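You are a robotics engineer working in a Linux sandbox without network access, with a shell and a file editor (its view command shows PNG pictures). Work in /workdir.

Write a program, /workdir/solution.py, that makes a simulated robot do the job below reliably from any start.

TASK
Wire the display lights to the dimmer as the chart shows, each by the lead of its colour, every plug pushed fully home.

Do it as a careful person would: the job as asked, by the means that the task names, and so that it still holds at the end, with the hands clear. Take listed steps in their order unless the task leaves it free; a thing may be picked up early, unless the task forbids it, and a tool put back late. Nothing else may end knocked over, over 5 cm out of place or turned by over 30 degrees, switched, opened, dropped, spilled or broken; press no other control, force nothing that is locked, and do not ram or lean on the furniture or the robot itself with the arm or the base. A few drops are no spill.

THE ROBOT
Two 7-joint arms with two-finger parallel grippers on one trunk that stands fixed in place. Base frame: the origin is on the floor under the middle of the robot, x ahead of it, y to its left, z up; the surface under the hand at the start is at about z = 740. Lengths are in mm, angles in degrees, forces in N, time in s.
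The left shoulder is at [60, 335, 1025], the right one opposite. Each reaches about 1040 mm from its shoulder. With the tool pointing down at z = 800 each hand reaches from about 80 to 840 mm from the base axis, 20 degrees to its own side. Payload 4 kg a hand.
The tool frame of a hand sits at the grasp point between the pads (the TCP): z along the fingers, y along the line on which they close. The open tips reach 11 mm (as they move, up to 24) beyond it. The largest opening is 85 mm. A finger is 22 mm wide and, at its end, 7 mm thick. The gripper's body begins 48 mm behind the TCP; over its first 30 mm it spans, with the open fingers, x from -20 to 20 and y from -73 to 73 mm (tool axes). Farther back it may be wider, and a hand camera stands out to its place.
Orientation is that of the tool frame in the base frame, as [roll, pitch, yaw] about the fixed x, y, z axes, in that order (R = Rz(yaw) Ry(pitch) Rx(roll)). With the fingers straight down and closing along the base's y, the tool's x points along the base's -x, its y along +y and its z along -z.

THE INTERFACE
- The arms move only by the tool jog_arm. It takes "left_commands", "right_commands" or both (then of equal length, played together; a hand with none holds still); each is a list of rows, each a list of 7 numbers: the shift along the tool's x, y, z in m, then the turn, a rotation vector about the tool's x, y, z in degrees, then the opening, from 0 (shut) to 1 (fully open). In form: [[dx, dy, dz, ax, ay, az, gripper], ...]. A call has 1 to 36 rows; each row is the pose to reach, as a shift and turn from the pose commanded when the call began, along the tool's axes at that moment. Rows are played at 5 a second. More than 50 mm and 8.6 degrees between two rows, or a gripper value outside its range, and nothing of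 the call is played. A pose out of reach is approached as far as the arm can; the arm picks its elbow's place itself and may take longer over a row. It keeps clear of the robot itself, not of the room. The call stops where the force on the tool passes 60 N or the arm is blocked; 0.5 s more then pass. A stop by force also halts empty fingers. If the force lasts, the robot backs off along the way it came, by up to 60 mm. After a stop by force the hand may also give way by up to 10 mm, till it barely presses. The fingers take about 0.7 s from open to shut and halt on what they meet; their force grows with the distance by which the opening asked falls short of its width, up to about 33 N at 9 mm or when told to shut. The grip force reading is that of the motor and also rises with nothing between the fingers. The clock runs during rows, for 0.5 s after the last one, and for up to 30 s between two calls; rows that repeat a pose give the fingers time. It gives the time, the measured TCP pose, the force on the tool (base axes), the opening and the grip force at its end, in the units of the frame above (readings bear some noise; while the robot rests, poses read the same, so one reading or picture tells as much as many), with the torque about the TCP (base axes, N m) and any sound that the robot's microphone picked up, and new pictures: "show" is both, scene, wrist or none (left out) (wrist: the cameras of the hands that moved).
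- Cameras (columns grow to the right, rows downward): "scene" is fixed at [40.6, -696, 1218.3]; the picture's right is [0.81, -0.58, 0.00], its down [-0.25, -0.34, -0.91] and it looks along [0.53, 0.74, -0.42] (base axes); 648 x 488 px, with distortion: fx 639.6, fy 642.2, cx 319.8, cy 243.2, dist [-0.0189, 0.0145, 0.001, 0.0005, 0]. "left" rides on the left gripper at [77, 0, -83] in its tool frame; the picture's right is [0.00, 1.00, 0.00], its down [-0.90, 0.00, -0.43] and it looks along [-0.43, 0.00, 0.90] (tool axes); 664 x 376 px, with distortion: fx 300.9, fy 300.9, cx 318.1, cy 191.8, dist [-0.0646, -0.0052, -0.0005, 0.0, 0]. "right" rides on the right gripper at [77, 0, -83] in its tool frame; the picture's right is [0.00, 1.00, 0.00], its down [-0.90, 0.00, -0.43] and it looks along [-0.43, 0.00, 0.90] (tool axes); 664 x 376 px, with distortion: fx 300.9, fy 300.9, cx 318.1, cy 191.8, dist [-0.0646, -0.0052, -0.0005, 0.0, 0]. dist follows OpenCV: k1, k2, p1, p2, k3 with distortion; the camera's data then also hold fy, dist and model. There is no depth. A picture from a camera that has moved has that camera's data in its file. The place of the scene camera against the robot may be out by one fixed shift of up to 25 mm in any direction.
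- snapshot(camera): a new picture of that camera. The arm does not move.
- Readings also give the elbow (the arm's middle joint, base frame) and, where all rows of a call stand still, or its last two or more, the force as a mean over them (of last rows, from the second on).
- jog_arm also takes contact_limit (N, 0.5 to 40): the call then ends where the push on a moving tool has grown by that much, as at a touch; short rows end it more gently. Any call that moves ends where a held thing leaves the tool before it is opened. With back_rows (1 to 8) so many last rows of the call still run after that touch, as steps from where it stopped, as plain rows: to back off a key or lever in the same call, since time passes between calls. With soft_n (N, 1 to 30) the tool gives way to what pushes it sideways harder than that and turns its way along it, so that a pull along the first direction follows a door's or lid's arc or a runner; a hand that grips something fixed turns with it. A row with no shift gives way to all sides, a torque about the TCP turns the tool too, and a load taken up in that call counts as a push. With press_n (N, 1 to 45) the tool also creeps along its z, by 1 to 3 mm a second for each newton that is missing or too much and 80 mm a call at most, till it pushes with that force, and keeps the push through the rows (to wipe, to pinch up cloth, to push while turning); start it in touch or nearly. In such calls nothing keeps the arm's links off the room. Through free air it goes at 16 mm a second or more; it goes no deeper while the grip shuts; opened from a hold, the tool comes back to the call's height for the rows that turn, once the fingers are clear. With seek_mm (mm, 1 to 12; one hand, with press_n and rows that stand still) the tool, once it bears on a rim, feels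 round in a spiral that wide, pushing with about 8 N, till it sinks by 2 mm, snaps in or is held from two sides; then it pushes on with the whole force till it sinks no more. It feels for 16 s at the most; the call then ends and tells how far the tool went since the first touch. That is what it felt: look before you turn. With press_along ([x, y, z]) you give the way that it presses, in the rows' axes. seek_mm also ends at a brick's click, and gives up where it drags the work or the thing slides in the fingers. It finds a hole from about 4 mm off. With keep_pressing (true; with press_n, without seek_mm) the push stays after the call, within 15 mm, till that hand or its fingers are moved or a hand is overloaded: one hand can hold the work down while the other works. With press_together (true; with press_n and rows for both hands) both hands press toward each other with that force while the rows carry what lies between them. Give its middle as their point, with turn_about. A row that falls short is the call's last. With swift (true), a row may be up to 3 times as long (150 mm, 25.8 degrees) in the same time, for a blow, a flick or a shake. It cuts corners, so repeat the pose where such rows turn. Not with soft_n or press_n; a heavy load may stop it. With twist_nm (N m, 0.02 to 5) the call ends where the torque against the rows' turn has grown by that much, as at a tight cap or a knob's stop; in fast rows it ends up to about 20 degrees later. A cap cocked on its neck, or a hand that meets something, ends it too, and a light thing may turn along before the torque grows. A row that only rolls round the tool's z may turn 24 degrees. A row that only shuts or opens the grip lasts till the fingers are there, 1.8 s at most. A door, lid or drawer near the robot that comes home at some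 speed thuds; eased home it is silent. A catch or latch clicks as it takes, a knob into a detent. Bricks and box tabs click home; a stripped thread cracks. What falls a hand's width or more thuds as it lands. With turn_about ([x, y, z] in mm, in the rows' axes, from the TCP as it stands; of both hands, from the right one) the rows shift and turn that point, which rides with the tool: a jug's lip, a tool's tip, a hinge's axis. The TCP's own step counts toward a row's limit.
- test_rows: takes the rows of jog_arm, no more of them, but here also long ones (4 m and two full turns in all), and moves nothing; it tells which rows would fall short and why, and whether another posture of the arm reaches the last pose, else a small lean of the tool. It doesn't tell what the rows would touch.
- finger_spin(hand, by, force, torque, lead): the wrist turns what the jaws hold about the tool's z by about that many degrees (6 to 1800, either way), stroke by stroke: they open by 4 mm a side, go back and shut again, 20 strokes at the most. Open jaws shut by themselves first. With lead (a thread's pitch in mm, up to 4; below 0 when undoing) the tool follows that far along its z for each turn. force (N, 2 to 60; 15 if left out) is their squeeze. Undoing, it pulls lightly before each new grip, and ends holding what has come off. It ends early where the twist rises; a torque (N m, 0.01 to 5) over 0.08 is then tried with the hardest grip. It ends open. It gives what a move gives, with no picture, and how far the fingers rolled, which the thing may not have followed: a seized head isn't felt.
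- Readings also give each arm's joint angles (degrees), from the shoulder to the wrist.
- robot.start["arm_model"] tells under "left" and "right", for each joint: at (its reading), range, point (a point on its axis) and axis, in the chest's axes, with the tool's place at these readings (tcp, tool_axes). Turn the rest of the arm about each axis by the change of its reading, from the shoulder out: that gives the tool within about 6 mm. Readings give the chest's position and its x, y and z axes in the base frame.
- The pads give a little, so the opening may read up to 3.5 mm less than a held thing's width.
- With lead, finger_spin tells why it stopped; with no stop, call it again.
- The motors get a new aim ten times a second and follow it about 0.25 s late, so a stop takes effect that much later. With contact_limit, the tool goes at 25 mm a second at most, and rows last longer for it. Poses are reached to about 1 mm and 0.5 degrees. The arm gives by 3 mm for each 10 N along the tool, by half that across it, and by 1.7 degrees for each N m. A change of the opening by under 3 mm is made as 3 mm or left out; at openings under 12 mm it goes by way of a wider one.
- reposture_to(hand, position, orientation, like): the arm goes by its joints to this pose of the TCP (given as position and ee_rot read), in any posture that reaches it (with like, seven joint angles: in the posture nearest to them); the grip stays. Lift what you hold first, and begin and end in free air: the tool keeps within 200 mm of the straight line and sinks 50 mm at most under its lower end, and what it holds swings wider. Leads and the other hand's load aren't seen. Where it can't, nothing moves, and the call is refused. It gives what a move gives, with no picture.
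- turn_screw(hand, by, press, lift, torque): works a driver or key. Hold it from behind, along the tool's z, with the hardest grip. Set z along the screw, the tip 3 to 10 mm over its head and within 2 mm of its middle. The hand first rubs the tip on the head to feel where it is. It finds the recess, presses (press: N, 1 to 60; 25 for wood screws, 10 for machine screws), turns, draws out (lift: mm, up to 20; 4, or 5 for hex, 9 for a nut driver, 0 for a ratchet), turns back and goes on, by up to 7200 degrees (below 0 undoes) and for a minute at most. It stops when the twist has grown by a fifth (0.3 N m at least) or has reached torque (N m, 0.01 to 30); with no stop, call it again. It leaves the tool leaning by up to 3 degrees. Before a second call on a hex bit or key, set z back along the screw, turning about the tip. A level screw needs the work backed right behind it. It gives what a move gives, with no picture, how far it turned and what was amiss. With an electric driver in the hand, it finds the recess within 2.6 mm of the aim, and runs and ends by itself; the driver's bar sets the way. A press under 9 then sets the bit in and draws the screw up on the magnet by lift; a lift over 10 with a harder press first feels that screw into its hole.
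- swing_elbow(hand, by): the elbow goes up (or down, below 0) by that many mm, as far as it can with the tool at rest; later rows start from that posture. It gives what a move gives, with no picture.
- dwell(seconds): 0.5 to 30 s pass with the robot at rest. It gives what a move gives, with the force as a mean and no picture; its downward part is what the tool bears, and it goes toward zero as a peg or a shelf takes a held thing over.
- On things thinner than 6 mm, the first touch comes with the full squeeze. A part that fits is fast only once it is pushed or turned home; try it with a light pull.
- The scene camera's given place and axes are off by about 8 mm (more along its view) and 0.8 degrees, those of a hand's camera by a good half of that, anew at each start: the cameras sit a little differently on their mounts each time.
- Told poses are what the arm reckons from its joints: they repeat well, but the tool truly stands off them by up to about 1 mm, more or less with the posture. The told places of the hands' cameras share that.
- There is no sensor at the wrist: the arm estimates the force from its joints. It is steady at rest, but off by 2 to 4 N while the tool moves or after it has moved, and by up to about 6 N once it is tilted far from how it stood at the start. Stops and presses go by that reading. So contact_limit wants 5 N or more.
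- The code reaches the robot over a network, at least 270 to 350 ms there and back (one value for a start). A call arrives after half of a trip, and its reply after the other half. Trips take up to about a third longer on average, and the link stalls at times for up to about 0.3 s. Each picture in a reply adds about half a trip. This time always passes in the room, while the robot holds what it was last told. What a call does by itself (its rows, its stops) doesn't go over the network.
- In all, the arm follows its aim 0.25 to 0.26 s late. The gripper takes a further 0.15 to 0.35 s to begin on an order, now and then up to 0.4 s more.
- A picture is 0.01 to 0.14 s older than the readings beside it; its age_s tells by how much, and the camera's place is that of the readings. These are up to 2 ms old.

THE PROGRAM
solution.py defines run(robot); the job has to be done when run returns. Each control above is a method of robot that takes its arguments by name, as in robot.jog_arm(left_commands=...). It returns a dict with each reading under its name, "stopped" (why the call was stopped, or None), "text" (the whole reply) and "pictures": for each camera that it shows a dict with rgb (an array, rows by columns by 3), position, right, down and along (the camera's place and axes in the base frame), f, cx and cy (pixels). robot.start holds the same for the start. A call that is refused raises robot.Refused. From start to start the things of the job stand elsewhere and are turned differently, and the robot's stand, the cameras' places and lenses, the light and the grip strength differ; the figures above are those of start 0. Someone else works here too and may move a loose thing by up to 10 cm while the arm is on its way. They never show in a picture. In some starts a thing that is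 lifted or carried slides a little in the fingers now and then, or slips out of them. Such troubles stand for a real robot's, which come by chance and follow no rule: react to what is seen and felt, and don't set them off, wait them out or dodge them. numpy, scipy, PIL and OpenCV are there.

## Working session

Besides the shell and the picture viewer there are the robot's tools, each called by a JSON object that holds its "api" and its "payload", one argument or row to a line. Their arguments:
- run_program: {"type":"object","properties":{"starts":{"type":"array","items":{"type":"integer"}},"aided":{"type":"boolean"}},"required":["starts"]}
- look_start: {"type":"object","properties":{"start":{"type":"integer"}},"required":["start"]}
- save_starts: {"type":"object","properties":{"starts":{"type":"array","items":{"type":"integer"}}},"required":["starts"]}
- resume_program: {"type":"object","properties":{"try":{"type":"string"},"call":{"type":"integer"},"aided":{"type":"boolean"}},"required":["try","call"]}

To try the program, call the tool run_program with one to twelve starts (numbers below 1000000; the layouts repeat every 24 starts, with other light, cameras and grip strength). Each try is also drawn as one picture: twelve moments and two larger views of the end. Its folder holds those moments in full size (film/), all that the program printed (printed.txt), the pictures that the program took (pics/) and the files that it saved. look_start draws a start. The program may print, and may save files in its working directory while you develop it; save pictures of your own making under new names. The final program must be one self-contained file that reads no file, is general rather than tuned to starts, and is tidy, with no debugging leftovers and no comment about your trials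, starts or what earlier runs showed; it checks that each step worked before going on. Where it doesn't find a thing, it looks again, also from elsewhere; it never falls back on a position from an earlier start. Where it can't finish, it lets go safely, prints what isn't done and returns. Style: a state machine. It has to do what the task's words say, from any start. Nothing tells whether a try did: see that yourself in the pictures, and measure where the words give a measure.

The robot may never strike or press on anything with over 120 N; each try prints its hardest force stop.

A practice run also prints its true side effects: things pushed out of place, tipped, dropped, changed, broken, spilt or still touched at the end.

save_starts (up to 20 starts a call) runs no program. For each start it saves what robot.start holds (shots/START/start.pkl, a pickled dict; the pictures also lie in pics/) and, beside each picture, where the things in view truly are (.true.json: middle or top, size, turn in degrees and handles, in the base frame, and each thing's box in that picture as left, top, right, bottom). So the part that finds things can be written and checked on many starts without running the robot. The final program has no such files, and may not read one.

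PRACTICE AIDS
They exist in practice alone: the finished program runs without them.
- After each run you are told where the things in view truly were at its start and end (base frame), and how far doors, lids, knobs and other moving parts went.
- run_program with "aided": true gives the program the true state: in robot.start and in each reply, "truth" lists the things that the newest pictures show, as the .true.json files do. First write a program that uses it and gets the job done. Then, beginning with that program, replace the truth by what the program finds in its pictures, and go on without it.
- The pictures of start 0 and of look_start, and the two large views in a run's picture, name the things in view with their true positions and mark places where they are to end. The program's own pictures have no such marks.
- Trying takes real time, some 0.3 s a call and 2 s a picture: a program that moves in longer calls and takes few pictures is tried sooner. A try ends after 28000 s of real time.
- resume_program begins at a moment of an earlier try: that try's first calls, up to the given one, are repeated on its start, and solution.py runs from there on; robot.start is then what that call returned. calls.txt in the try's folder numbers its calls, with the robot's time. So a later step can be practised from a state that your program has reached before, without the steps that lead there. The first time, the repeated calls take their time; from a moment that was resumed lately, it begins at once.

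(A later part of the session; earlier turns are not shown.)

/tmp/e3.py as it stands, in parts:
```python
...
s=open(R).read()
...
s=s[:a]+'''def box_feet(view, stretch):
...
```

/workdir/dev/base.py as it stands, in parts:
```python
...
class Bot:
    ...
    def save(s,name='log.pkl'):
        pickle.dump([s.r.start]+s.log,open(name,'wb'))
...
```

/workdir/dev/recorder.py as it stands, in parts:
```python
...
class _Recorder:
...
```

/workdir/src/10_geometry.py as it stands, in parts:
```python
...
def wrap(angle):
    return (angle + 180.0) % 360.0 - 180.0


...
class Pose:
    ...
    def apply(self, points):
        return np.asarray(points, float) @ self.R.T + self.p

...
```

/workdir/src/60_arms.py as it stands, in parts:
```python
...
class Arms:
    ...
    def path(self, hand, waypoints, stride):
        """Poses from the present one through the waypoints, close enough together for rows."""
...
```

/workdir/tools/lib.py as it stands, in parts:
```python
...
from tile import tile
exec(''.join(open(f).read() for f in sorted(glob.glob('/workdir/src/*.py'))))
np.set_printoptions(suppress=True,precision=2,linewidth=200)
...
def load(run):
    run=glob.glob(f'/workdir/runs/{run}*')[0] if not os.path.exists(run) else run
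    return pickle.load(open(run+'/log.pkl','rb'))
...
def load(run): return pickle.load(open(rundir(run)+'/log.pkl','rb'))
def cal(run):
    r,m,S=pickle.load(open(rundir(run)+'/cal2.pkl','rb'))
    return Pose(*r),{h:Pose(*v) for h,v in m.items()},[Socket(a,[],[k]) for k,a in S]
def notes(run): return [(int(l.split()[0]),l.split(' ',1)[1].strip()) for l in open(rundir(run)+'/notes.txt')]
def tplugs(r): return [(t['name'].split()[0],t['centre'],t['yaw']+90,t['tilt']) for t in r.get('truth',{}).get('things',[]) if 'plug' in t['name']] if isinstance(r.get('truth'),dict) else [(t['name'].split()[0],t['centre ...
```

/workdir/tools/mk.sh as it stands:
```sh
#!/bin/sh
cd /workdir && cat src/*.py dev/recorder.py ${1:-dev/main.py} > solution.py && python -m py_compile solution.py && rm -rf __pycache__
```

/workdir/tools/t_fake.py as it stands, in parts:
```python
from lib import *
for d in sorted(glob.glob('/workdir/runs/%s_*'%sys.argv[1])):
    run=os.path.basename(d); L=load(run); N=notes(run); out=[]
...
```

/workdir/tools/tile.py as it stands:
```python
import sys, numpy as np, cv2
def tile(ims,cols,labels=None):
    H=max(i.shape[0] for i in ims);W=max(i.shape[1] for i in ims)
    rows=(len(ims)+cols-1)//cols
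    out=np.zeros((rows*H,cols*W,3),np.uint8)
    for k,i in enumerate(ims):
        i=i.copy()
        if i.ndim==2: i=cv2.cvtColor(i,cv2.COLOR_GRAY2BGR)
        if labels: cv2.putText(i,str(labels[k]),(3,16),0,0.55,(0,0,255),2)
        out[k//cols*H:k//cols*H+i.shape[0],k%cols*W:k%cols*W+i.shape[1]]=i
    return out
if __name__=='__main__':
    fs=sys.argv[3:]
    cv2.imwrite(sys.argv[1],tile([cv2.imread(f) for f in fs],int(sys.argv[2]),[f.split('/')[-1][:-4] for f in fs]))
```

```bash
cd /workdir
cp -r src old/src_024; cat > dev/t_look.py <<'EOF'


class DevJob(Job):
    def choose(self): return None
def run(robot):
    robot=_Recorder(robot); job=DevJob(robot)
    try: job.run()
    finally:
        robot.save(); _pk.dump(((job.row.p,job.row.R) if job.row else None,{h:(m.p,m.R) for h,m in job.arms.mounts.items()},[(s.kind,s.along) for s in job.sockets]),open('cal2.pkl','wb'))
EOF
tools/mk.sh dev/t_look.py; cat src/20_pictures.py src/30_row.py src/35_chart.py
```

```text
# ---------------------------------------------------------------------------
# Pictures
# ---------------------------------------------------------------------------

class View:
    """One picture of a hand's camera, with the place from which it was taken."""

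    def __init__(self, picture, hand, tool, opening, mounts):
        self.rgb = np.asarray(picture["rgb"])
        self.hand, self.tool, self.opening, self.mounts = hand, tool, opening, mounts
        axes = np.array([picture["right"], picture["down"], picture["along"]], float).T
        self.told = Pose(np.array(picture["position"], float), Rotation.from_matrix(axes).as_matrix())
        self.focal = np.array([picture["f"], picture.get("fy", picture["f"])], float)
        self.centre = np.array([picture["cx"], picture["cy"]], float)
        self.distortion = np.array(picture.get("dist", np.zeros(5)), float)

    @property
    def pose(self):
        """The camera's place, corrected by what is known of its mount."""
        return self.told @ self.mounts[self.hand]

    def project(self, points, pose=None):
        local = (pose or self.pose).local(points)
        depth = np.maximum(local[..., 2], 1e-3)
        x, y = np.clip(local[..., 0] / depth, -1.5, 1.5), np.clip(local[..., 1] / depth, -1.0, 1.0)
        k1, k2, p1, p2, k3 = self.distortion
        r2 = x * x + y * y
        gain = 1 + r2 * (k1 + r2 * (k2 + r2 * k3))
        bent = np.stack([x * gain + 2 * p1 * x * y + p2 * (r2 + 2 * x * x),
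                         y * gain + p1 * (r2 + 2 * y * y) + 2 * p2 * x * y], -1)
        return bent * self.focal + self.centre

    def on_plane(self, pixels, origin, normal):
        """Where the rays through these pixels meet a plane."""
        pixels = np.asarray(pixels, float)
        matrix = np.array([[self.focal[0], 0, self.centre[0]], [0, self.focal[1], self.centre[1]], [0, 0, 1]])
        flat = cv2.undistortPoints(pixels.reshape(-1, 1, 2), matrix, self.distortion).reshape(-1, 2)
        pose = self.pose
        rays = np.c_[flat, np.ones(len(flat))] @ pose.R.T
        points = pose.p + rays * (((origin - pose.p) @ normal) / (rays @ normal))[:, None]
        return points.reshape(pixels.shape[:-1] + (3,))

    @property
    def table_points(self):
        """For each pixel, where its ray meets the plane of the table."""
        pixels = np.moveaxis(np.mgrid[:self.rgb.shape[0], :self.rgb.shape[1]][::-1], 0, -1)
        return self.on_plane(pixels, UP * TABLE, UP)

    def sample(self, image, points):
        """An image of this view, read off at a grid of points in space; zero outside it."""
        pixels = self.project(points).astype(np.float32)
        return cv2.remap(image, pixels[..., 0], pixels[..., 1], cv2.INTER_LINEAR)

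    def covered_by(self, parts, margin=0):
        """The pixels that these convex parts cover."""
        mask = np.zeros(self.rgb.shape[:2], np.uint8)
        for part in parts:
            if self.pose.local(part)[:, 2].min() > 10:
                cv2.fillConvexPoly(mask, cv2.convexHull(np.round(self.project(part)).astype(np.int32)), 1)
        return cv2.dilate(mask, disc(margin)) > 0

    def unhidden(self, margin):
        """One where the picture shows the room, zero at its rim and on the fingers."""
        mask = ~self.covered_by([self.tool.apply(part) for part in finger_parts(self.opening)], margin)
        mask[:2] = mask[-2:] = mask[:, :2] = mask[:, -2:] = False
        return mask.astype(np.float32)

    @cached_property
    def balanced(self):
        """The picture, scaled so that the pale table top reads one in each channel."""
        image = cv2.GaussianBlur(self.rgb.astype(np.float32), (0, 0), 0.6)
        pixels = image[:260:3, ::3].reshape(-1, 3)
        light = pixels.sum(1)
        low, high = np.percentile(light, [55, 92])
        return image / np.median(pixels[(light >= low) & (light <= high)], 0)

    @cached_property
    def grey(self):
        return self.balanced.mean(2)

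    @cached_property
    def colours(self):
        """For each colour of lead, how much of each pixel it covers."""
        red, green, blue = np.moveaxis(self.balanced + 0.02, 2, 0)
        tints = {"red": (red - green) / (red + green), "blue": (blue - red) / (blue + red),
                 "yellow": (green - blue) / (green + blue)}
        shares = {colour: np.clip((tint - 0.05) / 0.34, 0, 1) for colour, tint in tints.items()}
        shares["red"] *= np.clip(1 - 2 * shares["yellow"], 0, 1)
        bright = self.balanced.max(2)
        ground = cv2.morphologyEx(cv2.blur(bright, (3, 3)), cv2.MORPH_CLOSE, np.ones((51, 51), np.uint8))
        shares["black"] = np.clip((0.72 - bright / (ground + 0.01)) / 0.38, 0, 1) * np.clip(1.3 - 2 * np.max([*shares.values()], 0), 0, 1)
        return shares


def disc(radius):
    return cv2.getStructuringElement(cv2.MORPH_ELLIPSE, (2 * int(radius) + 1,) * 2)


def grid(frame, xs, ys, zs):
    """Points along two of a frame's axes; the third is given as one number."""
    return frame.apply(np.stack(np.meshgrid(xs, ys, zs, indexing="ij"), -1).squeeze())


def peak_offset(before, at, after):
    return 0.5 * (before - after) / min(before - 2 * at + after, -1e-9)


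def peak(profile):
    """Where a profile is highest, to a fraction of a step."""
    k = 1 + int(np.argmax(profile[1:-1]))
    return k + float(np.clip(peak_offset(*profile[k - 1:k + 2]), -1, 1))


# ---------------------------------------------------------------------------
# The row of boxes and its sockets. The row's frame stands on the table in the
# plane of the boxes' fronts: x into the boxes, y along them, z up.
# ---------------------------------------------------------------------------

SOCKET_HEIGHT = 30.0


def box_feet(view, stretch):
    """Points at which, going away from the robot, such a stretch of pale table first meets something large and dark."""
    xs, ys = np.arange(250.0, 1000.0, 1.0), np.arange(-560.0, 560.0, 2.0)
    points = grid(level_pose([0.0, 0.0, TABLE], 0.0), xs, ys, 0.0)
    grey, seen = view.sample(view.grey, points), view.sample(view.unhidden(16), points) > 0.99
    dark = cv2.morphologyEx(((grey < 0.55) & seen).astype(np.uint8), cv2.MORPH_OPEN, np.ones((21, 13), np.uint8))
    pale = (grey > 0.62) & seen
    step = np.gradient(ndimage.gaussian_filter(grey, 1.0), axis=0)
    feet = {}
    for i, j in np.argwhere(np.diff(dark.astype(int), axis=0) > 0):
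        if stretch + 8 <= i < len(xs) - 20 and pale[i - 8 - stretch:i - 8, j].mean() > 0.45:
            feet.setdefault(j, [xs[i - 4 + np.argmin(step[i - 4:i + 16, j])], ys[j], TABLE])
    return np.array([*feet.values()]).reshape(-1, 3)


def find_row(views):
    """The frame of the nearest line along which dark boxes stand."""
    feet = np.concatenate([box_feet(view, 140) for view in views])
    lines = [np.abs(feet @ heading(yaw) - depth) < 6 for yaw in np.arange(-30.0, 30.1, 1.0)
             for depth in np.unique(np.round(feet @ heading(yaw) / 4) * 4)]
    lines = [line for line in lines if line.sum() >= 60]
    if not lines:
        return None
    nearest = np.median(feet[min(lines, key=lambda line: np.median(feet[line, 0])), 0])
    feet = feet[max((line for line in lines if np.median(feet[line, 0]) < nearest + 60), key=np.sum)]
    slope, depth = np.polyfit(feet[:, 1], feet[:, 0], 1)
    return level_pose([depth, 0.0, TABLE], -np.degrees(np.arctan(slope)))


def table_depth(views, row):
    """How far the pale table top reaches from the row toward the robot, as far as these views show it."""
    xs, ys = np.arange(-450.0, -150.0), np.arange(-280.0, 280.0, 4.0)
    strips = [view.sample(view.grey, grid(row, xs, row.local(view.pose.p)[1] + ys, 0.0)) for view in views]
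    profile = np.median(np.hstack(strips), 1)
    return -float(xs[np.argmax(profile > 0.82 * np.median(profile[-60:]))])


def socket_patterns(kind, pitch):
    """The look of a socket's mouth and of its rim, as two orthonormal patterns with no mean."""
    y, z = np.meshgrid(np.arange(-26, 27) * pitch, np.arange(-15, 16) * pitch, indexing="ij")
    outside = np.hypot(y, z) - 3.1 if kind == "round" else np.maximum(np.abs(y) - 6.5, np.abs(z) - 2.8)
    looks = [np.ones_like(y), 1 / (1 + np.exp(outside / 0.45)), np.exp(-0.5 * ((outside - 0.8) / 0.8) ** 2)]
    patterns = np.linalg.qr(np.stack(looks, -1).reshape(-1, 3))[0].T
    return patterns[1:].reshape(2, *y.shape).astype(np.float32)


def find_sockets(view, row):
    """The empty sockets in one view of the row's front, each as its kind and its pixel."""
    pitch = 0.4
    ys = row.local(view.pose.p)[1] + np.arange(-230.0, 230.0, pitch)
    zs = SOCKET_HEIGHT + np.arange(-16.0, 16.0, pitch)
    points = grid(row, 0.0, ys, zs)
    image = np.log(view.sample(view.balanced, points) + 0.2)
    usable = cv2.erode(view.sample(view.unhidden(6), points), np.ones((53, 31), np.uint8), borderValue=0) > 0.99
    sight = points - view.pose.p
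    usable &= (sight @ row.R[:, 0] > 0.45 * np.linalg.norm(sight, axis=-1)) & (np.abs(zs - SOCKET_HEIGHT) < 7)
    found = []
    for kind in ("round", "flat"):
        patterns = socket_patterns(kind, pitch)
        window = np.ones_like(patterns[0])
        spread = cv2.filter2D(image ** 2, -1, window) - cv2.filter2D(image, -1, window) ** 2 / window.size
        explained = sum(cv2.filter2D(image, -1, pattern) ** 2 for pattern in patterns).sum(2)
        score = explained / (spread.sum(2) + 1e-4 * window.size)
        for i, j in np.argwhere(usable & (score > 0.5) & (score == ndimage.maximum_filter(score, 21))):
            point = row.apply([0.0, ys[i] + pitch * peak_offset(*score[i - 1:i + 2, j]),
                               zs[j] + pitch * peak_offset(*score[i, j - 1:j + 2])])
            found.append((score[i, j], kind, point))
    kept = []
    for _, kind, point in sorted(found, key=lambda entry: -entry[0]):
        if all(np.linalg.norm(point - other) > 15 for _, other in kept):
            kept.append((kind, point))
    return [(kind, view.project(point)) for kind, point in kept]


def finger_marks(views):
    """Where one hand's open fingers end in its pictures: (point from the told camera, picture axis, pixel)."""
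    view, marks = views[0], []
    grey = np.percentile([each.grey for each in views], 85, axis=0)
    pad, tip = view.opening / 2, tip_reach(view.opening)
    for side in (1, -1):
        column, line = np.round(view.project(view.tool.apply([0.0, side * (pad + 3), tip]), view.told)).astype(int)
        window = grey[line - 50:line + 50, column + side * 60:column - side * 60:-side]
        pieces = ndimage.label(cv2.morphologyEx((window < 0.5).astype(np.uint8), cv2.MORPH_OPEN, disc(3)))[0]
        finger = np.argwhere(pieces == np.bincount(pieces[-1], minlength=2)[1:].argmax() + 1)
        top, inner = finger[:, 0].min(), finger[:, 1].max()
        if top < 6 or inner > window.shape[1] - 7:
            continue
        down = -np.gradient(window[top - 5:top + 5, finger[finger[:, 0] <= top + 1, 1]].mean(1))
        inward = np.gradient(window[finger[finger[:, 1] == inner, 0], inner - 4:inner + 6].mean(0))
        marks += [([10.0, side * (pad + 3.5), tip - 0.7], 1, line - 50 + top - 5 + peak(down)),
                  ([-10.0, side * pad, tip - 2.0], 0, column + side * (60 - (inner - 4 + peak(inward))))]
    return [(np.mean([each.told.local(each.tool.apply(point)) for each in views], 0), axis, pixel)
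            for point, axis, pixel in marks]


@dataclass(eq=False)
class Socket:
    along: float                    # its place along the row
    sightings: list = field(default_factory=list)
    kinds: list = field(default_factory=list)
    filled: bool = False

    @property
    def kind(self):
        return max(("flat", "round"), key=self.kinds.count)


def group_sightings(row, views, trust_depth):
    """The sockets that at least two of these views show, from left to right."""
    sockets = []
    for view in views:
        feet = row.local(box_feet(view, 24))[:, 0] if not trust_depth else np.zeros(0)
        feet = feet[np.abs(feet) < 20]
        front = row.shifted(row.R[:, 0] * (np.median(feet) if len(feet) > 15 else 0.0))
        for kind, pixel in find_sockets(view, front):
            along = row.local(view.on_plane(pixel, front.p, front.R[:, 0]))[1]
            socket = next((socket for socket in sockets if abs(socket.along - along) < 14), None)
            if socket is None:
                sockets.append(socket := Socket(along))
            socket.sightings.append((view, pixel))
            socket.kinds.append(kind)
    return sorted((socket for socket in sockets if len(socket.sightings) > 1), key=lambda socket: -socket.along)


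def adjust(row, sockets, marks, mounts):
    """Fits the row, its sockets and the mounts of both cameras to all sightings and finger marks."""
    origin = level_pose(np.zeros(3), 0.0)

    def unpack(values):
        fitted = {hand: origin.nudged(values[6 * k:6 * k + 6]) for k, hand in enumerate(HANDS)}
        return fitted, row.nudged([values[12], 0.0, 0.0, 0.0, 0.0, values[13]]), values[14:]

    def misses(values):
        fitted, frame, places = unpack(values)
        return np.reshape([view.project(frame.apply([0.0, along, SOCKET_HEIGHT]), view.told @ fitted[view.hand]) - pixel
                           for socket, along in zip(sockets, places) for view, pixel in socket.sightings], (-1, 2))

    def residuals(values):
        fitted = unpack(values)[0]
        fingers = [view.project(point, fitted[view.hand])[axis] - pixel
                   for view, found in marks for point, axis, pixel in found]
        priors = values / np.r_[[20, 20, 30, 2, 2, 2] * 2, np.full(len(values) - 12, 1e3)]
        return np.r_[misses(values).ravel(), fingers, priors[:14]]

    start = np.r_[np.zeros(14), [socket.along for socket in sockets]]
    best = least_squares(residuals, least_squares(residuals, start, loss="soft_l1").x, loss="cauchy", f_scale=1.0).x
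    errors = iter(np.linalg.norm(misses(best), axis=1))
    fitted, frame, places = unpack(best)
    mounts.update(fitted)
    for socket, along in zip(sockets, places):
        socket.along = along
        socket.sightings = [sighting for sighting in socket.sightings if next(errors) < 2.5]
    return frame


def measure_row(row, views, mounts):
    """Calibrates the cameras and measures the row; returns it with the sockets that were seen well."""
    by_hand = [[view for view in views if view.hand == hand] for hand in HANDS]
    marks = [(own[0], finger_marks(own)) for own in by_hand if own]
    sockets = []
    for stage in range(3):
        row = adjust(row, sockets, marks, mounts)
        if stage < 2:
            sockets = group_sightings(row, views, trust_depth=stage > 0)
    return row, [socket for socket in sockets if len(socket.sightings) > 1]


# ---------------------------------------------------------------------------
# The chart. Each of its four lines has a bar in a lead's colour, between the
# number of a dimmer socket and the name of a light. These are matched with
# the lettering over the sockets.
# ---------------------------------------------------------------------------

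def bar_ends(share):
    """The two ends, the chart's left one first, of the largest level bar in a colour's share of a picture."""
    count, labels, stats, _ = cv2.connectedComponentsWithStats((share > 0.4).astype(np.uint8))
    bars = [k for k in range(1, count) if stats[k, 2] > max(50, 2.2 * stats[k, 3]) and stats[k, 4] > 3 * stats[k, 2]]
    if not bars:
        return None
    y, x = np.nonzero(labels == max(bars, key=lambda k: stats[k, 4]))
    ends = np.array([x.max(), x.min()], float)
    return np.c_[ends, np.polyval(np.polyfit(x, y, 1), ends)]


def chart_lines(view, row):
    """For each line of the chart, from the top: its colour, and a straightened picture of it, left to right."""
    behind = view.unhidden(3) * (row.local(view.table_points)[..., 0] > 130)
    ends = {colour: bar_ends(view.colours[colour] * behind) for colour in view.colours if colour != "black"}
    if any(found is None for found in ends.values()):
        return []
    colours, readings = sorted(ends, key=lambda colour: -ends[colour][:, 1].mean()), []
    for gap in range(4):
        order = colours[:gap] + ["black"] + colours[gap:]
        corners = lattice([order.index(colour) for colour in colours], (0, 1))[:, ::-1]
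        pixels = np.concatenate([ends[colour] for colour in colours])
        matrix = cv2.findHomography(corners, pixels)[0]
        if matrix is None:
            continue
        miss = np.abs(cv2.perspectiveTransform(corners[None], matrix)[0] - pixels).mean()
        strips = [cv2.warpPerspective(view.grey, matrix @ [[1 / 150, 0, -1.0], [0, 1 / 50, line - 0.6], [0, 0, 1]],
                                      (450, 60), flags=cv2.INTER_LINEAR | cv2.WARP_INVERSE_MAP) for line in range(4)]
        black = strips[gap][18:42, 170:280].min(0).max() / (np.median(strips[gap][:, 170:280]) + 0.01)
        readings.append((miss / 4 + black, list(zip(order, strips))))
    flaw, lines = min(readings, key=lambda reading: reading[0], default=(1.0, []))
    return lines if flaw < 0.85 else []


def lettering(socket, row, half_width):
    """The writing over a socket, dark on pale, from the view that faces it best."""
    view = min((view for view, _ in socket.sightings), key=lambda view: abs(row.local(view.pose.p)[1] - socket.along))
    ys = socket.along + np.arange(half_width, -half_width, -0.5)
    writing, bare = (view.sample(view.grey, grid(row, 0.0, ys, zs)).T for zs in (np.arange(57.0, 38.0, -0.5), (35, 36)))
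    return writing if writing.mean() < bare.mean() else -writing


def resemblance(writing, picture):
    """How well this writing, at whatever size, is found in a picture."""
    sizes = [(round(writing.shape[1] * scale), round(writing.shape[0] * scale * aspect))
             for scale in np.geomspace(0.45, 1.25, 20) for aspect in (0.8, 0.9, 1.0, 1.12, 1.25)]
    return max(cv2.matchTemplate(picture, cv2.resize(writing, size, interpolation=cv2.INTER_AREA),
                                 cv2.TM_CCOEFF_NORMED).max()
               for size in sizes if size[0] < picture.shape[1] and size[1] < picture.shape[0])


def read_wiring(view, row, sockets):
    """The dimmer's and the light's socket for each colour, and how well the worst name matched."""
    first = min(range(5), key=lambda k: sockets[k].along - sockets[k + 3].along)
    dimmer, lights = sockets[first:first + 4], sockets[:first] + sockets[first + 4:]
    lines = chart_lines(view, row)
    if not lines:
        return {}, 0.0
    numbers = np.array([[resemblance(lettering(socket, row, 7.0), strip[:, 116:148]) for socket in dimmer]
                        for _, strip in lines]) + 0.3 * np.eye(4)
    names = np.array([[resemblance(lettering(socket, row, 29.0), strip[:, 300:]) for socket in lights]
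                      for _, strip in lines])
    orders, each = list(itertools.permutations(range(4))), np.arange(4)
    choices = [(a, b) for a in orders for b in orders if all(dimmer[i].kind == lights[j].kind for i, j in zip(a, b))]
    if not choices:
        return {}, 0.0
    a, b = max(choices, key=lambda choice: numbers[each, choice[0]].sum() + names[each, choice[1]].sum())
    return {colour: (dimmer[i], lights[j]) for (colour, _), i, j in zip(lines, a, b)}, float(names[each, b].min())
```

{"api": "run_program", "payload": {
  "starts": [1000,1001,1002,1003,1004,1005,1006,1007,1008,1009,1010,1011],
  "aided": true
}}

```text
start 1000: the program ran to its end; ended at 86 s after 23 calls; force stops 0; side effects: none; picture: runs/025_start1000/film.png
truly, at the start (base frame, mm): red lead middle [462.0, 161.0, 743.0]; red plug middle [422.0, 16.0, 746.0], turned 173.0 degrees; red plug middle [472.0, 23.0, 746.0], turned 177.0 degrees; blue lead middle [563.0, -247.0, 743.0]; blue plug middle [480.0, -129.0, 746.0], turned 24.0 degrees; blue plug middle [528.0, -107.0, 746.0], turned 24.0 degrees; yellow lead middle [530.0, 132.0, 743.0]; yellow plug middle [535.0, -12.0, 746.0], turned -169.0 degrees; yellow plug middle [586.0, -2.0, 746.0], turned -168.0 degrees; black lead middle [421.0, -399.0, 743.0]; black plug middle [444.0, -256.0, 746.0], turned -20.0 degrees; black plug middle [493.0, -273.0, 746.0], turned -20.0 degrees
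truly, at the end (base frame, mm): red lead middle [462.0, 161.0, 743.0]; red plug middle [422.0, 16.0, 746.0], turned 173.0 degrees; red plug middle [472.0, 23.0, 746.0], turned 177.0 degrees; blue lead middle [563.0, -247.0, 743.0]; blue plug middle [480.0, -129.0, 746.0], turned 24.0 degrees; blue plug middle [528.0, -107.0, 746.0], turned 24.0 degrees; yellow lead middle [530.0, 132.0, 743.0]; yellow plug middle [535.0, -12.0, 746.0], turned -169.0 degrees; yellow plug middle [586.0, -2.0, 746.0], turned -168.0 degrees; black lead middle [421.0, -399.0, 743.0]; black plug middle [444.0, -256.0, 746.0], turned -20.0 degrees; black plug middle [493.0, -273.0, 746.0], turned -20.0 degrees

start 1001: the program ran to its end; ended at 92 s after 23 calls; force stops 0; side effects: none; picture: runs/025_start1001/film.png
truly, at the start (base frame, mm): red lead middle [452.0, 90.0, 743.0]; red plug middle [440.0, -55.0, 746.0], turned -174.0 degrees; red plug middle [492.0, -49.0, 746.0], turned -174.0 degrees; blue lead middle [550.0, -200.0, 743.0]; blue plug middle [539.0, -56.0, 746.0], turned -6.0 degrees; blue plug middle [591.0, -61.0, 746.0], turned -6.0 degrees; yellow lead middle [605.0, 238.0, 743.0]; yellow plug middle [569.0, 97.0, 746.0], turned 176.0 degrees; yellow plug middle [621.0, 94.0, 746.0], turned 176.0 degrees; black lead middle [405.0, -349.0, 742.0]; black plug middle [450.0, -211.0, 746.0], turned -28.0 degrees; black plug middle [496.0, -236.0, 746.0], turned -28.0 degrees
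truly, at the end (base frame, mm): red lead middle [452.0, 90.0, 743.0]; red plug middle [440.0, -55.0, 746.0], turned -174.0 degrees; red plug middle [492.0, -49.0, 746.0], turned -174.0 degrees; blue lead middle [550.0, -200.0, 743.0]; blue plug middle [539.0, -56.0, 746.0], turned -6.0 degrees; blue plug middle [591.0, -61.0, 746.0], turned -6.0 degrees; yellow lead middle [605.0, 238.0, 743.0]; yellow plug middle [569.0, 97.0, 746.0], turned 176.0 degrees; yellow plug middle [621.0, 94.0, 746.0], turned 176.0 degrees; black lead middle [405.0, -349.0, 742.0]; black plug middle [450.0, -211.0, 746.0], turned -28.0 degrees; black plug middle [496.0, -236.0, 746.0], turned -28.0 degrees; wiring chart middle [921.0, 77.0, 873.0], turned -87.0 degrees

start 1002: the program ran to its end; ended at 88 s after 23 calls; force stops 0; side effects: none; picture: runs/025_start1002/film.png
truly, at the start (base frame, mm): red lead middle [565.0, 230.0, 744.0]; red plug middle [488.0, 119.0, 748.0], turned 167.0 degrees; red plug middle [547.0, 75.0, 746.0], turned 163.0 degrees; blue lead middle [650.0, -311.0, 743.0]; blue plug middle [618.0, -173.0, 746.0], turned 7.0 degrees; blue plug middle [666.0, -165.0, 746.0], turned 3.0 degrees; yellow lead middle [521.0, 149.0, 743.0]; yellow plug middle [551.0, 7.0, 746.0], turned -159.0 degrees; yellow plug middle [599.0, 28.0, 746.0], turned -163.0 degrees; black lead middle [619.0, -200.0, 743.0]; black plug middle [574.0, -63.0, 746.0], turned 7.0 degrees; black plug middle [625.0, -55.0, 746.0], turned 7.0 degrees
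truly, at the end (base frame, mm): red lead middle [565.0, 230.0, 744.0]; red plug middle [488.0, 119.0, 748.0], turned 167.0 degrees; red plug middle [547.0, 75.0, 746.0], turned 163.0 degrees; blue lead middle [650.0, -311.0, 743.0]; blue plug middle [618.0, -173.0, 746.0], turned 7.0 degrees; blue plug middle [666.0, -165.0, 746.0], turned 3.0 degrees; yellow lead middle [521.0, 149.0, 743.0]; yellow plug middle [551.0, 7.0, 746.0], turned -159.0 degrees; yellow plug middle [599.0, 28.0, 746.0], turned -163.0 degrees; black lead middle [619.0, -200.0, 743.0]; black plug middle [574.0, -63.0, 746.0], turned 7.0 degrees; black plug middle [625.0, -55.0, 746.0], turned 7.0 degrees

start 1003: the program ran to its end; ended at 86 s after 23 calls; force stops 0; side effects: none; picture: runs/025_start1003/film.png
truly, at the start (base frame, mm): red lead middle [409.0, 227.0, 743.0]; red plug middle [466.0, 96.0, 746.0], turned -144.0 degrees; red plug middle [494.0, 112.0, 746.0], turned -161.0 degrees; blue lead middle [622.0, -271.0, 743.0]; blue plug middle [571.0, -143.0, 746.0], turned 23.0 degrees; blue plug middle [619.0, -123.0, 746.0], turned 23.0 degrees; yellow lead middle [456.0, 69.0, 743.0]; yellow plug middle [474.0, -70.0, 746.0], turned -157.0 degrees; yellow plug middle [527.0, -61.0, 746.0], turned -163.0 degrees; black lead middle [382.0, -316.0, 741.0]; black plug middle [419.0, -176.0, 746.0], turned -25.0 degrees; black plug middle [466.0, -198.0, 746.0], turned -25.0 degrees
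truly, at the end (base frame, mm): red lead middle [409.0, 227.0, 743.0]; red plug middle [466.0, 96.0, 746.0], turned -144.0 degrees; red plug middle [494.0, 112.0, 746.0], turned -161.0 degrees; blue lead middle [622.0, -271.0, 743.0]; blue plug middle [571.0, -143.0, 746.0], turned 23.0 degrees; blue plug middle [619.0, -123.0, 746.0], turned 23.0 degrees; yellow lead middle [456.0, 69.0, 743.0]; yellow plug middle [474.0, -70.0, 746.0], turned -157.0 degrees; yellow plug middle [527.0, -61.0, 746.0], turned -163.0 degrees; black lead middle [382.0, -316.0, 741.0]; black plug middle [419.0, -176.0, 746.0], turned -25.0 degrees; black plug middle [466.0, -198.0, 746.0], turned -25.0 degrees; wiring chart middle [898.0, -184.0, 873.0], turned -87.0 degrees

start 1004: the program ran to its end; ended at 83 s after 23 calls; force stops 0; side effects: none; picture: runs/025_start1004/film.png
truly, at the start (base frame, mm): red lead middle [353.0, 14.0, 742.0]; red plug middle [400.0, -123.0, 746.0], turned -151.0 degrees; red plug middle [445.0, -98.0, 746.0], turned -151.0 degrees; blue lead middle [524.0, -351.0, 743.0]; blue plug middle [524.0, -205.0, 746.0], turned -2.0 degrees; blue plug middle [573.0, -217.0, 746.0], turned -9.0 degrees; yellow lead middle [507.0, 83.0, 743.0]; yellow plug middle [491.0, -61.0, 746.0], turned -176.0 degrees; yellow plug middle [542.0, -57.0, 746.0], turned -176.0 degrees; black lead middle [478.0, -407.0, 743.0]; black plug middle [393.0, -287.0, 746.0], turned 26.0 degrees; black plug middle [440.0, -271.0, 746.0], turned 23.0 degrees
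truly, at the end (base frame, mm): red lead middle [353.0, 14.0, 742.0]; red plug middle [400.0, -123.0, 746.0], turned -151.0 degrees; red plug middle [445.0, -98.0, 746.0], turned -151.0 degrees; blue lead middle [524.0, -351.0, 743.0]; blue plug middle [524.0, -205.0, 746.0], turned -2.0 degrees; blue plug middle [573.0, -217.0, 746.0], turned -9.0 degrees; yellow lead middle [507.0, 83.0, 743.0]; yellow plug middle [491.0, -61.0, 746.0], turned -176.0 degrees; yellow plug middle [542.0, -57.0, 746.0], turned -176.0 degrees; black lead middle [478.0, -407.0, 743.0]; black plug middle [393.0, -287.0, 746.0], turned 26.0 degrees; black plug middle [440.0, -271.0, 746.0], turned 23.0 degrees; wiring chart middle [866.0, -24.0, 873.0], turned -86.0 degrees

start 1005: the program ran to its end; ended at 90 s after 23 calls; force stops 0; side effects: none; picture: runs/025_start1005/film.png
truly, at the start (base frame, mm): red lead middle [563.0, 134.0, 743.0]; red plug middle [465.0, 28.0, 746.0], turned 148.0 degrees; red plug middle [509.0, 0.0, 746.0], turned 148.0 degrees; blue lead middle [579.0, -211.0, 743.0]; blue plug middle [564.0, -64.0, 746.0], turned -17.0 degrees; blue plug middle [613.0, -79.0, 746.0], turned -17.0 degrees; yellow lead middle [723.0, 96.0, 779.0]; yellow plug middle [632.0, 13.0, 746.0], turned 147.0 degrees; yellow plug middle [676.0, -15.0, 746.0], turned 147.0 degrees; black lead middle [433.0, -372.0, 740.0]; black plug middle [499.0, -243.0, 746.0], turned -37.0 degrees; black plug middle [540.0, -274.0, 746.0], turned -37.0 degrees
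truly, at the end (base frame, mm): red lead middle [563.0, 134.0, 743.0]; red plug middle [465.0, 28.0, 746.0], turned 148.0 degrees; red plug middle [509.0, 0.0, 746.0], turned 148.0 degrees; blue lead middle [579.0, -211.0, 743.0]; blue plug middle [564.0, -64.0, 746.0], turned -17.0 degrees; blue plug middle [613.0, -79.0, 746.0], turned -17.0 degrees; yellow lead middle [723.0, 96.0, 779.0]; yellow plug middle [632.0, 13.0, 746.0], turned 147.0 degrees; yellow plug middle [676.0, -15.0, 746.0], turned 147.0 degrees; black lead middle [433.0, -372.0, 740.0]; black plug middle [499.0, -243.0, 746.0], turned -37.0 degrees; black plug middle [540.0, -274.0, 746.0], turned -37.0 degrees; wiring chart middle [936.0, -177.0, 873.0], turned -85.0 degrees

start 1006: the program ran to its end; ended at 85 s after 23 calls; force stops 0; side effects: none; picture: runs/025_start1006/film.png
truly, at the start (base frame, mm): red lead middle [453.0, 277.0, 743.0]; red plug middle [412.0, 138.0, 746.0], turned 174.0 degrees; red plug middle [464.0, 133.0, 746.0], turned 174.0 degrees; blue lead middle [499.0, -287.0, 743.0]; blue plug middle [526.0, -145.0, 746.0], turned -21.0 degrees; blue plug middle [574.0, -163.0, 746.0], turned -21.0 degrees; yellow lead middle [576.0, 184.0, 743.0]; yellow plug middle [536.0, 61.0, 746.0], turned 150.0 degrees; yellow plug middle [581.0, 36.0, 746.0], turned 150.0 degrees; black lead middle [375.0, -166.0, 743.0]; black plug middle [366.0, -22.0, 746.0], turned -7.0 degrees; black plug middle [418.0, -28.0, 746.0], turned -7.0 degrees
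truly, at the end (base frame, mm): red lead middle [453.0, 277.0, 743.0]; red plug middle [412.0, 138.0, 746.0], turned 174.0 degrees; red plug middle [464.0, 133.0, 746.0], turned 174.0 degrees; blue lead middle [499.0, -287.0, 743.0]; blue plug middle [526.0, -145.0, 746.0], turned -21.0 degrees; blue plug middle [574.0, -163.0, 746.0], turned -21.0 degrees; yellow lead middle [576.0, 184.0, 743.0]; yellow plug middle [536.0, 61.0, 746.0], turned 150.0 degrees; yellow plug middle [581.0, 36.0, 746.0], turned 150.0 degrees; black lead middle [375.0, -166.0, 743.0]; black plug middle [366.0, -22.0, 746.0], turned -7.0 degrees; black plug middle [418.0, -28.0, 746.0], turned -7.0 degrees

start 1007: the program ran to its end; ended at 86 s after 23 calls; force stops 0; side effects: none; picture: runs/025_start1007/film.png
truly, at the start (base frame, mm): red lead middle [494.0, 230.0, 743.0]; red plug middle [429.0, 101.0, 746.0], turned 164.0 degrees; red plug middle [478.0, 86.0, 746.0], turned 164.0 degrees; blue lead middle [548.0, -206.0, 743.0]; blue plug middle [554.0, -62.0, 746.0], turned -8.0 degrees; blue plug middle [604.0, -74.0, 746.0], turned -13.0 degrees; yellow lead middle [604.0, 238.0, 743.0]; yellow plug middle [543.0, 112.0, 746.0], turned 159.0 degrees; yellow plug middle [592.0, 93.0, 746.0], turned 159.0 degrees; black lead middle [552.0, -124.0, 743.0]; black plug middle [554.0, 13.0, 746.0], turned -17.0 degrees; black plug middle [607.0, 18.0, 746.0], turned -11.0 degrees
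truly, at the end (base frame, mm): red lead middle [494.0, 230.0, 743.0]; red plug middle [429.0, 101.0, 746.0], turned 164.0 degrees; red plug middle [478.0, 86.0, 746.0], turned 164.0 degrees; blue lead middle [548.0, -206.0, 743.0]; blue plug middle [554.0, -62.0, 746.0], turned -8.0 degrees; blue plug middle [604.0, -74.0, 746.0], turned -13.0 degrees; yellow lead middle [604.0, 238.0, 743.0]; yellow plug middle [543.0, 112.0, 746.0], turned 159.0 degrees; yellow plug middle [592.0, 93.0, 746.0], turned 159.0 degrees; black lead middle [552.0, -124.0, 743.0]; black plug middle [554.0, 13.0, 746.0], turned -17.0 degrees; black plug middle [607.0, 18.0, 746.0], turned -11.0 degrees; wiring chart middle [895.0, 12.0, 873.0], turned -87.0 degrees

start 1008: the program ran to its end; ended at 83 s after 23 calls; force stops 0; side effects: none; picture: runs/025_start1008/film.png
truly, at the start (base frame, mm): red lead middle [337.0, 130.0, 743.0]; red plug middle [349.0, -14.0, 746.0], turned -165.0 degrees; red plug middle [399.0, 0.0, 746.0], turned -165.0 degrees; blue lead middle [486.0, -126.0, 743.0]; blue plug middle [441.0, 6.0, 746.0], turned 18.0 degrees; blue plug middle [491.0, 22.0, 746.0], turned 18.0 degrees; yellow lead middle [456.0, 229.0, 743.0]; yellow plug middle [441.0, 85.0, 746.0], turned -176.0 degrees; yellow plug middle [493.0, 89.0, 746.0], turned -176.0 degrees; black lead middle [342.0, -224.0, 743.0]; black plug middle [305.0, -84.0, 746.0], turned 5.0 degrees; black plug middle [357.0, -80.0, 746.0], turned 5.0 degrees; wiring chart middle [826.0, 102.0, 873.0], turned -82.0 degrees
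truly, at the end (base frame, mm): red lead middle [337.0, 130.0, 743.0]; red plug middle [349.0, -14.0, 746.0], turned -165.0 degrees; red plug middle [399.0, 0.0, 746.0], turned -165.0 degrees; blue lead middle [486.0, -126.0, 743.0]; blue plug middle [441.0, 6.0, 746.0], turned 18.0 degrees; blue plug middle [491.0, 22.0, 746.0], turned 18.0 degrees; yellow lead middle [456.0, 229.0, 743.0]; yellow plug middle [441.0, 85.0, 746.0], turned -176.0 degrees; yellow plug middle [493.0, 89.0, 746.0], turned -176.0 degrees; black lead middle [342.0, -224.0, 743.0]; black plug middle [305.0, -84.0, 746.0], turned 5.0 degrees; black plug middle [357.0, -80.0, 746.0], turned 5.0 degrees

start 1009: the program ran to its end; ended at 88 s after 23 calls; force stops 0; side effects: none; picture: runs/025_start1009/film.png
truly, at the start (base frame, mm): red lead middle [438.0, 207.0, 743.0]; red plug middle [456.0, 63.0, 746.0], turned -163.0 degrees; red plug middle [506.0, 79.0, 746.0], turned -163.0 degrees; blue lead middle [546.0, -288.0, 743.0]; blue plug middle [549.0, -142.0, 746.0], turned -14.0 degrees; blue plug middle [599.0, -155.0, 746.0], turned -14.0 degrees; yellow lead middle [528.0, 190.0, 743.0]; yellow plug middle [572.0, 52.0, 746.0], turned -152.0 degrees; yellow plug middle [618.0, 76.0, 746.0], turned -152.0 degrees; black lead middle [458.0, -371.0, 743.0]; black plug middle [455.0, -224.0, 746.0], turned -8.0 degrees; black plug middle [504.0, -237.0, 746.0], turned -17.0 degrees
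truly, at the end (base frame, mm): red lead middle [438.0, 207.0, 743.0]; red plug middle [456.0, 63.0, 746.0], turned -163.0 degrees; red plug middle [506.0, 79.0, 746.0], turned -163.0 degrees; blue lead middle [546.0, -288.0, 743.0]; blue plug middle [549.0, -142.0, 746.0], turned -14.0 degrees; blue plug middle [599.0, -155.0, 746.0], turned -14.0 degrees; yellow lead middle [528.0, 190.0, 743.0]; yellow plug middle [572.0, 52.0, 746.0], turned -152.0 degrees; yellow plug middle [618.0, 76.0, 746.0], turned -152.0 degrees; black lead middle [458.0, -371.0, 743.0]; black plug middle [455.0, -224.0, 746.0], turned -8.0 degrees; black plug middle [504.0, -237.0, 746.0], turned -17.0 degrees; wiring chart middle [882.0, 67.0, 873.0], turned -93.0 degrees

start 1010: the program ran to its end; ended at 84 s after 23 calls; force stops 0; side effects: none; picture: runs/025_start1010/film.png
truly, at the start (base frame, mm): red lead middle [299.0, 303.0, 742.0]; red plug middle [324.0, 161.0, 746.0], turned -159.0 degrees; red plug middle [373.0, 179.0, 746.0], turned -159.0 degrees; blue lead middle [456.0, -70.0, 743.0]; blue plug middle [416.0, 69.0, 746.0], turned 6.0 degrees; blue plug middle [468.0, 74.0, 746.0], turned 6.0 degrees; yellow lead middle [526.0, 368.0, 743.0]; yellow plug middle [479.0, 231.0, 746.0], turned 171.0 degrees; yellow plug middle [530.0, 223.0, 746.0], turned 171.0 degrees; black lead middle [420.0, -225.0, 743.0]; black plug middle [348.0, -100.0, 746.0], turned 19.0 degrees; black plug middle [397.0, -83.0, 746.0], turned 19.0 degrees; wiring chart middle [789.0, 167.0, 873.0], turned -87.0 degrees
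truly, at the end (base frame, mm): red lead middle [299.0, 303.0, 742.0]; red plug middle [324.0, 161.0, 746.0], turned -159.0 degrees; red plug middle [373.0, 179.0, 746.0], turned -159.0 degrees; blue lead middle [456.0, -70.0, 743.0]; blue plug middle [416.0, 69.0, 746.0], turned 6.0 degrees; blue plug middle [468.0, 74.0, 746.0], turned 6.0 degrees; yellow lead middle [526.0, 368.0, 743.0]; yellow plug middle [479.0, 231.0, 746.0], turned 171.0 degrees; yellow plug middle [530.0, 223.0, 746.0], turned 171.0 degrees; black lead middle [420.0, -225.0, 743.0]; black plug middle [348.0, -100.0, 746.0], turned 19.0 degrees; black plug middle [397.0, -83.0, 746.0], turned 19.0 degrees; wiring chart middle [789.0, 167.0, 873.0], turned -87.0 degrees

start 1011: the program ran to its end; ended at 95 s after 25 calls; force stops 0; side effects: none; picture: runs/025_start1011/film.png
truly, at the start (base frame, mm): red lead middle [608.0, 409.0, 743.0]; red plug middle [552.0, 275.0, 746.0], turned 167.0 degrees; red plug middle [603.0, 264.0, 746.0], turned 167.0 degrees; blue lead middle [641.0, -24.0, 743.0]; blue plug middle [560.0, 89.0, 746.0], turned 34.0 degrees; blue plug middle [603.0, 119.0, 746.0], turned 34.0 degrees; yellow lead middle [663.0, 322.0, 743.0]; yellow plug middle [614.0, 187.0, 746.0], turned 169.0 degrees; yellow plug middle [665.0, 177.0, 746.0], turned 169.0 degrees; black lead middle [423.0, -77.0, 738.0]; black plug middle [490.0, 51.0, 746.0], turned -38.0 degrees; black plug middle [531.0, 19.0, 746.0], turned -38.0 degrees
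truly, at the end (base frame, mm): red lead middle [608.0, 409.0, 743.0]; red plug middle [552.0, 275.0, 746.0], turned 167.0 degrees; red plug middle [603.0, 264.0, 746.0], turned 167.0 degrees; blue lead middle [641.0, -24.0, 743.0]; blue plug middle [560.0, 89.0, 746.0], turned 34.0 degrees; blue plug middle [603.0, 119.0, 746.0], turned 34.0 degrees; yellow lead middle [663.0, 322.0, 743.0]; yellow plug middle [614.0, 187.0, 746.0], turned 169.0 degrees; yellow plug middle [665.0, 177.0, 746.0], turned 169.0 degrees; black lead middle [423.0, -77.0, 738.0]; black plug middle [490.0, 51.0, 746.0], turned -38.0 degrees; black plug middle [531.0, 19.0, 746.0], turned -38.0 degrees
```

```bash
cd /workdir && cat > tools/t_perc.py <<'EOF'
from lib import *
for d in sorted(sum([glob.glob('/workdir/runs/%s_*'%a) for a in sys.argv[1:]],[])):
    run=os.path.basename(d); N=notes(run); L=load(run); row,m,S=cal(run)
    al=np.array([s.along for s in S]); mid=al.mean(); ys=row.apply([[0,a,0] for a in al])
    err=ys[:,1]-np.round(ys[:,1].mean()/50)*50-np.array([320,180,60,20,-20,-60,-180,-320]) if len(S)==8 else [99]
    ex=ys[:,0]-(np.round((ys[:,0].mean()-10)/50)*50+10)
    ch=[t for k,t in N if t.startswith('chart')]; pl=[t for k,t in N if t.startswith('plugs')][0].split()[1:]
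    good=ch[-1].split(' ',2)[2].replace(' ','')
    good=all(x in good for x in ("'red':[6","'blue':[2","'yellow':[-2","'black':[-6")) or good
    tp=tplugs(L[0]); e=[]
    for c,p,s in zip(pl[::3],pl[1::3],pl[2::3]):
        x,y,yaw=map(float,p.split(',')); b=min([t for t in tp if t[0][:3]==c],key=lambda t:np.hypot(t[1][0]-x,t[1][1]-y)); e.append((np.hypot(b[1][0]-x,b[1][1]-y),abs(wrap(b[2]-yaw)),float(s.strip('!'))))
    e=np.array(e)
    print(run[9:],'sock y %.1f x %.1f'%(np.abs(err).max(),np.abs(ex).max()),'minsight',min(eval(x)[2] for x in ['('+y.split(')')[0]+')' for y in [t for k,t in N if t.startswith('row')][-1].split('(')[1:]]),'chart',[c.split()[1] for c in ch],good,'plugs',len(e),'err %.0f yaw %.0f score %.2f'%(e[:,0].max(),e[:,1].max(),e[:,2].min()))
EOF
python tools/t_perc.py 025
```

```text
1000 sock y 0.8 x 1.0 minsight 2 chart ['0.84'] True plugs 8 err 3 yaw 2 score 0.76
1001 sock y 1.0 x 0.1 minsight 2 chart ['0.92'] True plugs 8 err 4 yaw 2 score 0.79
1002 sock y 0.4 x 1.0 minsight 3 chart ['0.87'] True plugs 8 err 3 yaw 3 score 0.80
1003 sock y 1.4 x 1.7 minsight 2 chart ['0.87'] True plugs 8 err 2 yaw 4 score 0.80
1004 sock y 1.0 x 0.9 minsight 2 chart ['0.86'] True plugs 8 err 1 yaw 4 score 0.80
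1005 sock y 0.3 x 1.4 minsight 2 chart ['0.85'] True plugs 8 err 5 yaw 8 score 0.76
1006 sock y 0.6 x 1.2 minsight 2 chart ['0.89'] True plugs 8 err 3 yaw 4 score 0.77
1007 sock y 0.3 x 0.5 minsight 3 chart ['0.92'] True plugs 8 err 2 yaw 3 score 0.80
1008 sock y 0.4 x 0.7 minsight 3 chart ['0.83'] True plugs 8 err 1 yaw 3 score 0.82
1009 sock y 0.9 x 1.5 minsight 4 chart ['0.89'] True plugs 8 err 2 yaw 4 score 0.79
1010 sock y 0.5 x 0.9 minsight 2 chart ['0.92'] True plugs 8 err 4 yaw 3 score 0.77
1011 sock y 0.9 x 1.5 minsight 2 chart ['0.8', '0.89'] True plugs 8 err 2 yaw 3 score 0.78
```

```bash
cd /workdir; cat > tools/final.py <<'EOF'
# builds the clean solution.py (no notes)
import glob,re,py_compile,sys
s=''.join(open(f).read() for f in sorted(glob.glob('/workdir/src/*.py')))
s=re.sub(r'    def note\(self, \*words\):\n.*\n\n','',s)
s=re.sub(r'(?m)^ *self\.note\(.*\n','',s)
s=s.rstrip('\n')+'\n'
out=sys.argv[1] if len(sys.argv)>1 else '/workdir/solution.py'
open(out,'w').write(s); compile(s,out,'exec')
assert 'note' not in s
print(len(s.split('\n')),'lines')
EOF
python tools/final.py /tmp/final.py; awk 'length>120{print NR": "length": "$0}' /tmp/final.py; python -m pyflakes /tmp/final.py 2>&1 | head; head -c 300 src/20_pictures.py | head -4 | cat -A | cut -c1-30; grep -c "" /tmp/final.py
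```

```text
1745 lines
249: 138:         shares["black"] = np.clip((0.72 - bright / (ground + 0.01)) / 0.38, 0, 1) * np.clip(1.3 - 2 * np.max([*shares.values()], 0), 0, 1)
718: 125:             pieces.append(replace(plug, width=CORD_WIDTH, pose=lying, sight=sights[np.argmax(own[:, best])], arc=float(arc)))
763: 123:     for (colour, line), (other, across) in itertools.combinations([(each[0].colour, course(each)) for each in strands], 2):
789: 121: TRAIL = 120.0                       # a plug that is held by its cord is taken to trail at most this far from the fingers
886: 122:         return all(in_reach(self.hand, self.posture, tool) for tool in (*self.ends, self.tool.shifted(UP * CARRY_HEIGHT)))
914: 127:         bulk = self.piece.stray_area(self.shift + self.stroke / 2, 11 + abs(self.stroke) / 2, self.opening / 2 + 7, bulky=True)
916: 136:         return (hold + (abs(self.lean) + abs(self.roll)) / 30 + self.about / 300 + self.pinched / 8 + self.trodden / 100 + 4.0 * blocked
917: 122:                 + 4.0 * max(0.8 - self.piece.score, 0.0) + 0.4 * self.piece.hangs * (SIDE[self.hand] * self.point[1] < 0))
924: 127:             return 0.6 + 1.4 * (other.stroke * self.stroke > 0) * (np.linalg.norm(other.piece.pose.p - self.piece.pose.p) < 30)
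926: 125:         return (distance < 26) * (0.8 + 1.0 * (distance < 8) + 0.6 * (other.hand == self.hand and other.about == self.about))
1003: 123:         costs += np.abs(np.angle(drawn, deg=True)) / 15 + np.maximum((340.0 if anchors else 240.0) - np.abs(drawn), 0) / 30
1005: 126:     costs += sum(np.maximum(np.linalg.norm(fingers - pose.p, axis=1) - 0.72 * (LEAD_LENGTH - arc), 0) / 4 for pose in anchors)
1039: 126:         return self.posture(hand) is posture and joints[1] > 0 and joints[2] < 30 and abs(joints[4] - posture.joints[4]) < 160
1121: 126:         self.call("reposture_to", hand=hand, position=pose.p.tolist(), orientation=angles.tolist(), like=list(posture.joints))
1198: 122:             for along, yaw, lean in ((400, 0, 22), (280, 0, 22), (150, 0, 22), (130, -32, 18), (60, 32, 18), (10, 0, 10)):
1225: 121:         """Looks over the whole table with both hands; from another place after each setback, or if a plug is missing."""
1239: 121:                 self.row.apply([-back, self.middle + SIDE[hand] * apart, 370.0]), self.row.yaw, -9))] for hand in HANDS})
1342: 123:         """Draws a hanging plug onto the table: its cord is raised over the lead's other plug and laid down to one side."""
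1347: 124:         way = [seat.apply(radius * turn("z", 180.0 - SIDE[hand] * swing) @ turn("y", -rise)[:, 0]) for swing, rise in route]
1391: 121:         A lead whose other end is home is raised, so that it sweeps nothing along; if another holds it down, it goes low.
1417: 121:             if self.has_snapped() or self.gap() > 7.0 or self.is_nose_up() and self.gap() > 2.5 or not self.is_holding():
1444: 124:         """Takes the plug away from its socket. If it has tipped up it is laid down level, or its cord would keep a kink."""
1558: 123:         """Spreads the fingers as they rise from among the leads, so that nothing wedges between them or clings to them."""
1564: 134:             opening = next((wide for wide in (70.0, 45.0) if gripper_is_clear(here, wide, self.row, seated)), self.move.grasp.opening)
1657: 124:         for place in resting_places(now, piece, move.askew, self.row, self.sockets, self.sights, anchors, self.used_places):
1658: 122:             if 70.0 - self.depth < self.row.local(move.tool_for(place).p)[0] < 10 - TURNING_ROOM and self.has_room(place):
1669: 126:         return [replace(plug, on_edge=any(np.linalg.norm(plug.pose.p - pose.p) < 25 for pose in self.on_edge.get(colour, [])),
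1693: 136:         moves.sort(key=lambda move: self.cost(move) + (self.detour(move, planned) if planned else delay(move.grasp.piece, move.socket)))
1696: 125:                      if all(gripper_is_clear(tool, move.grasp.opening, self.row, seated) for tool in move.grasp.ends)), None)
1699: 122:         effort = {Purpose.LAY: 1.5, Purpose.COMB: 0.4}.get(move.purpose, 0.5 * min(self.tries[move.hand, move.socket], 2))
python3.13: No module named pyflakes
$
$
# ----------------------------
# Pictures$
1744
```

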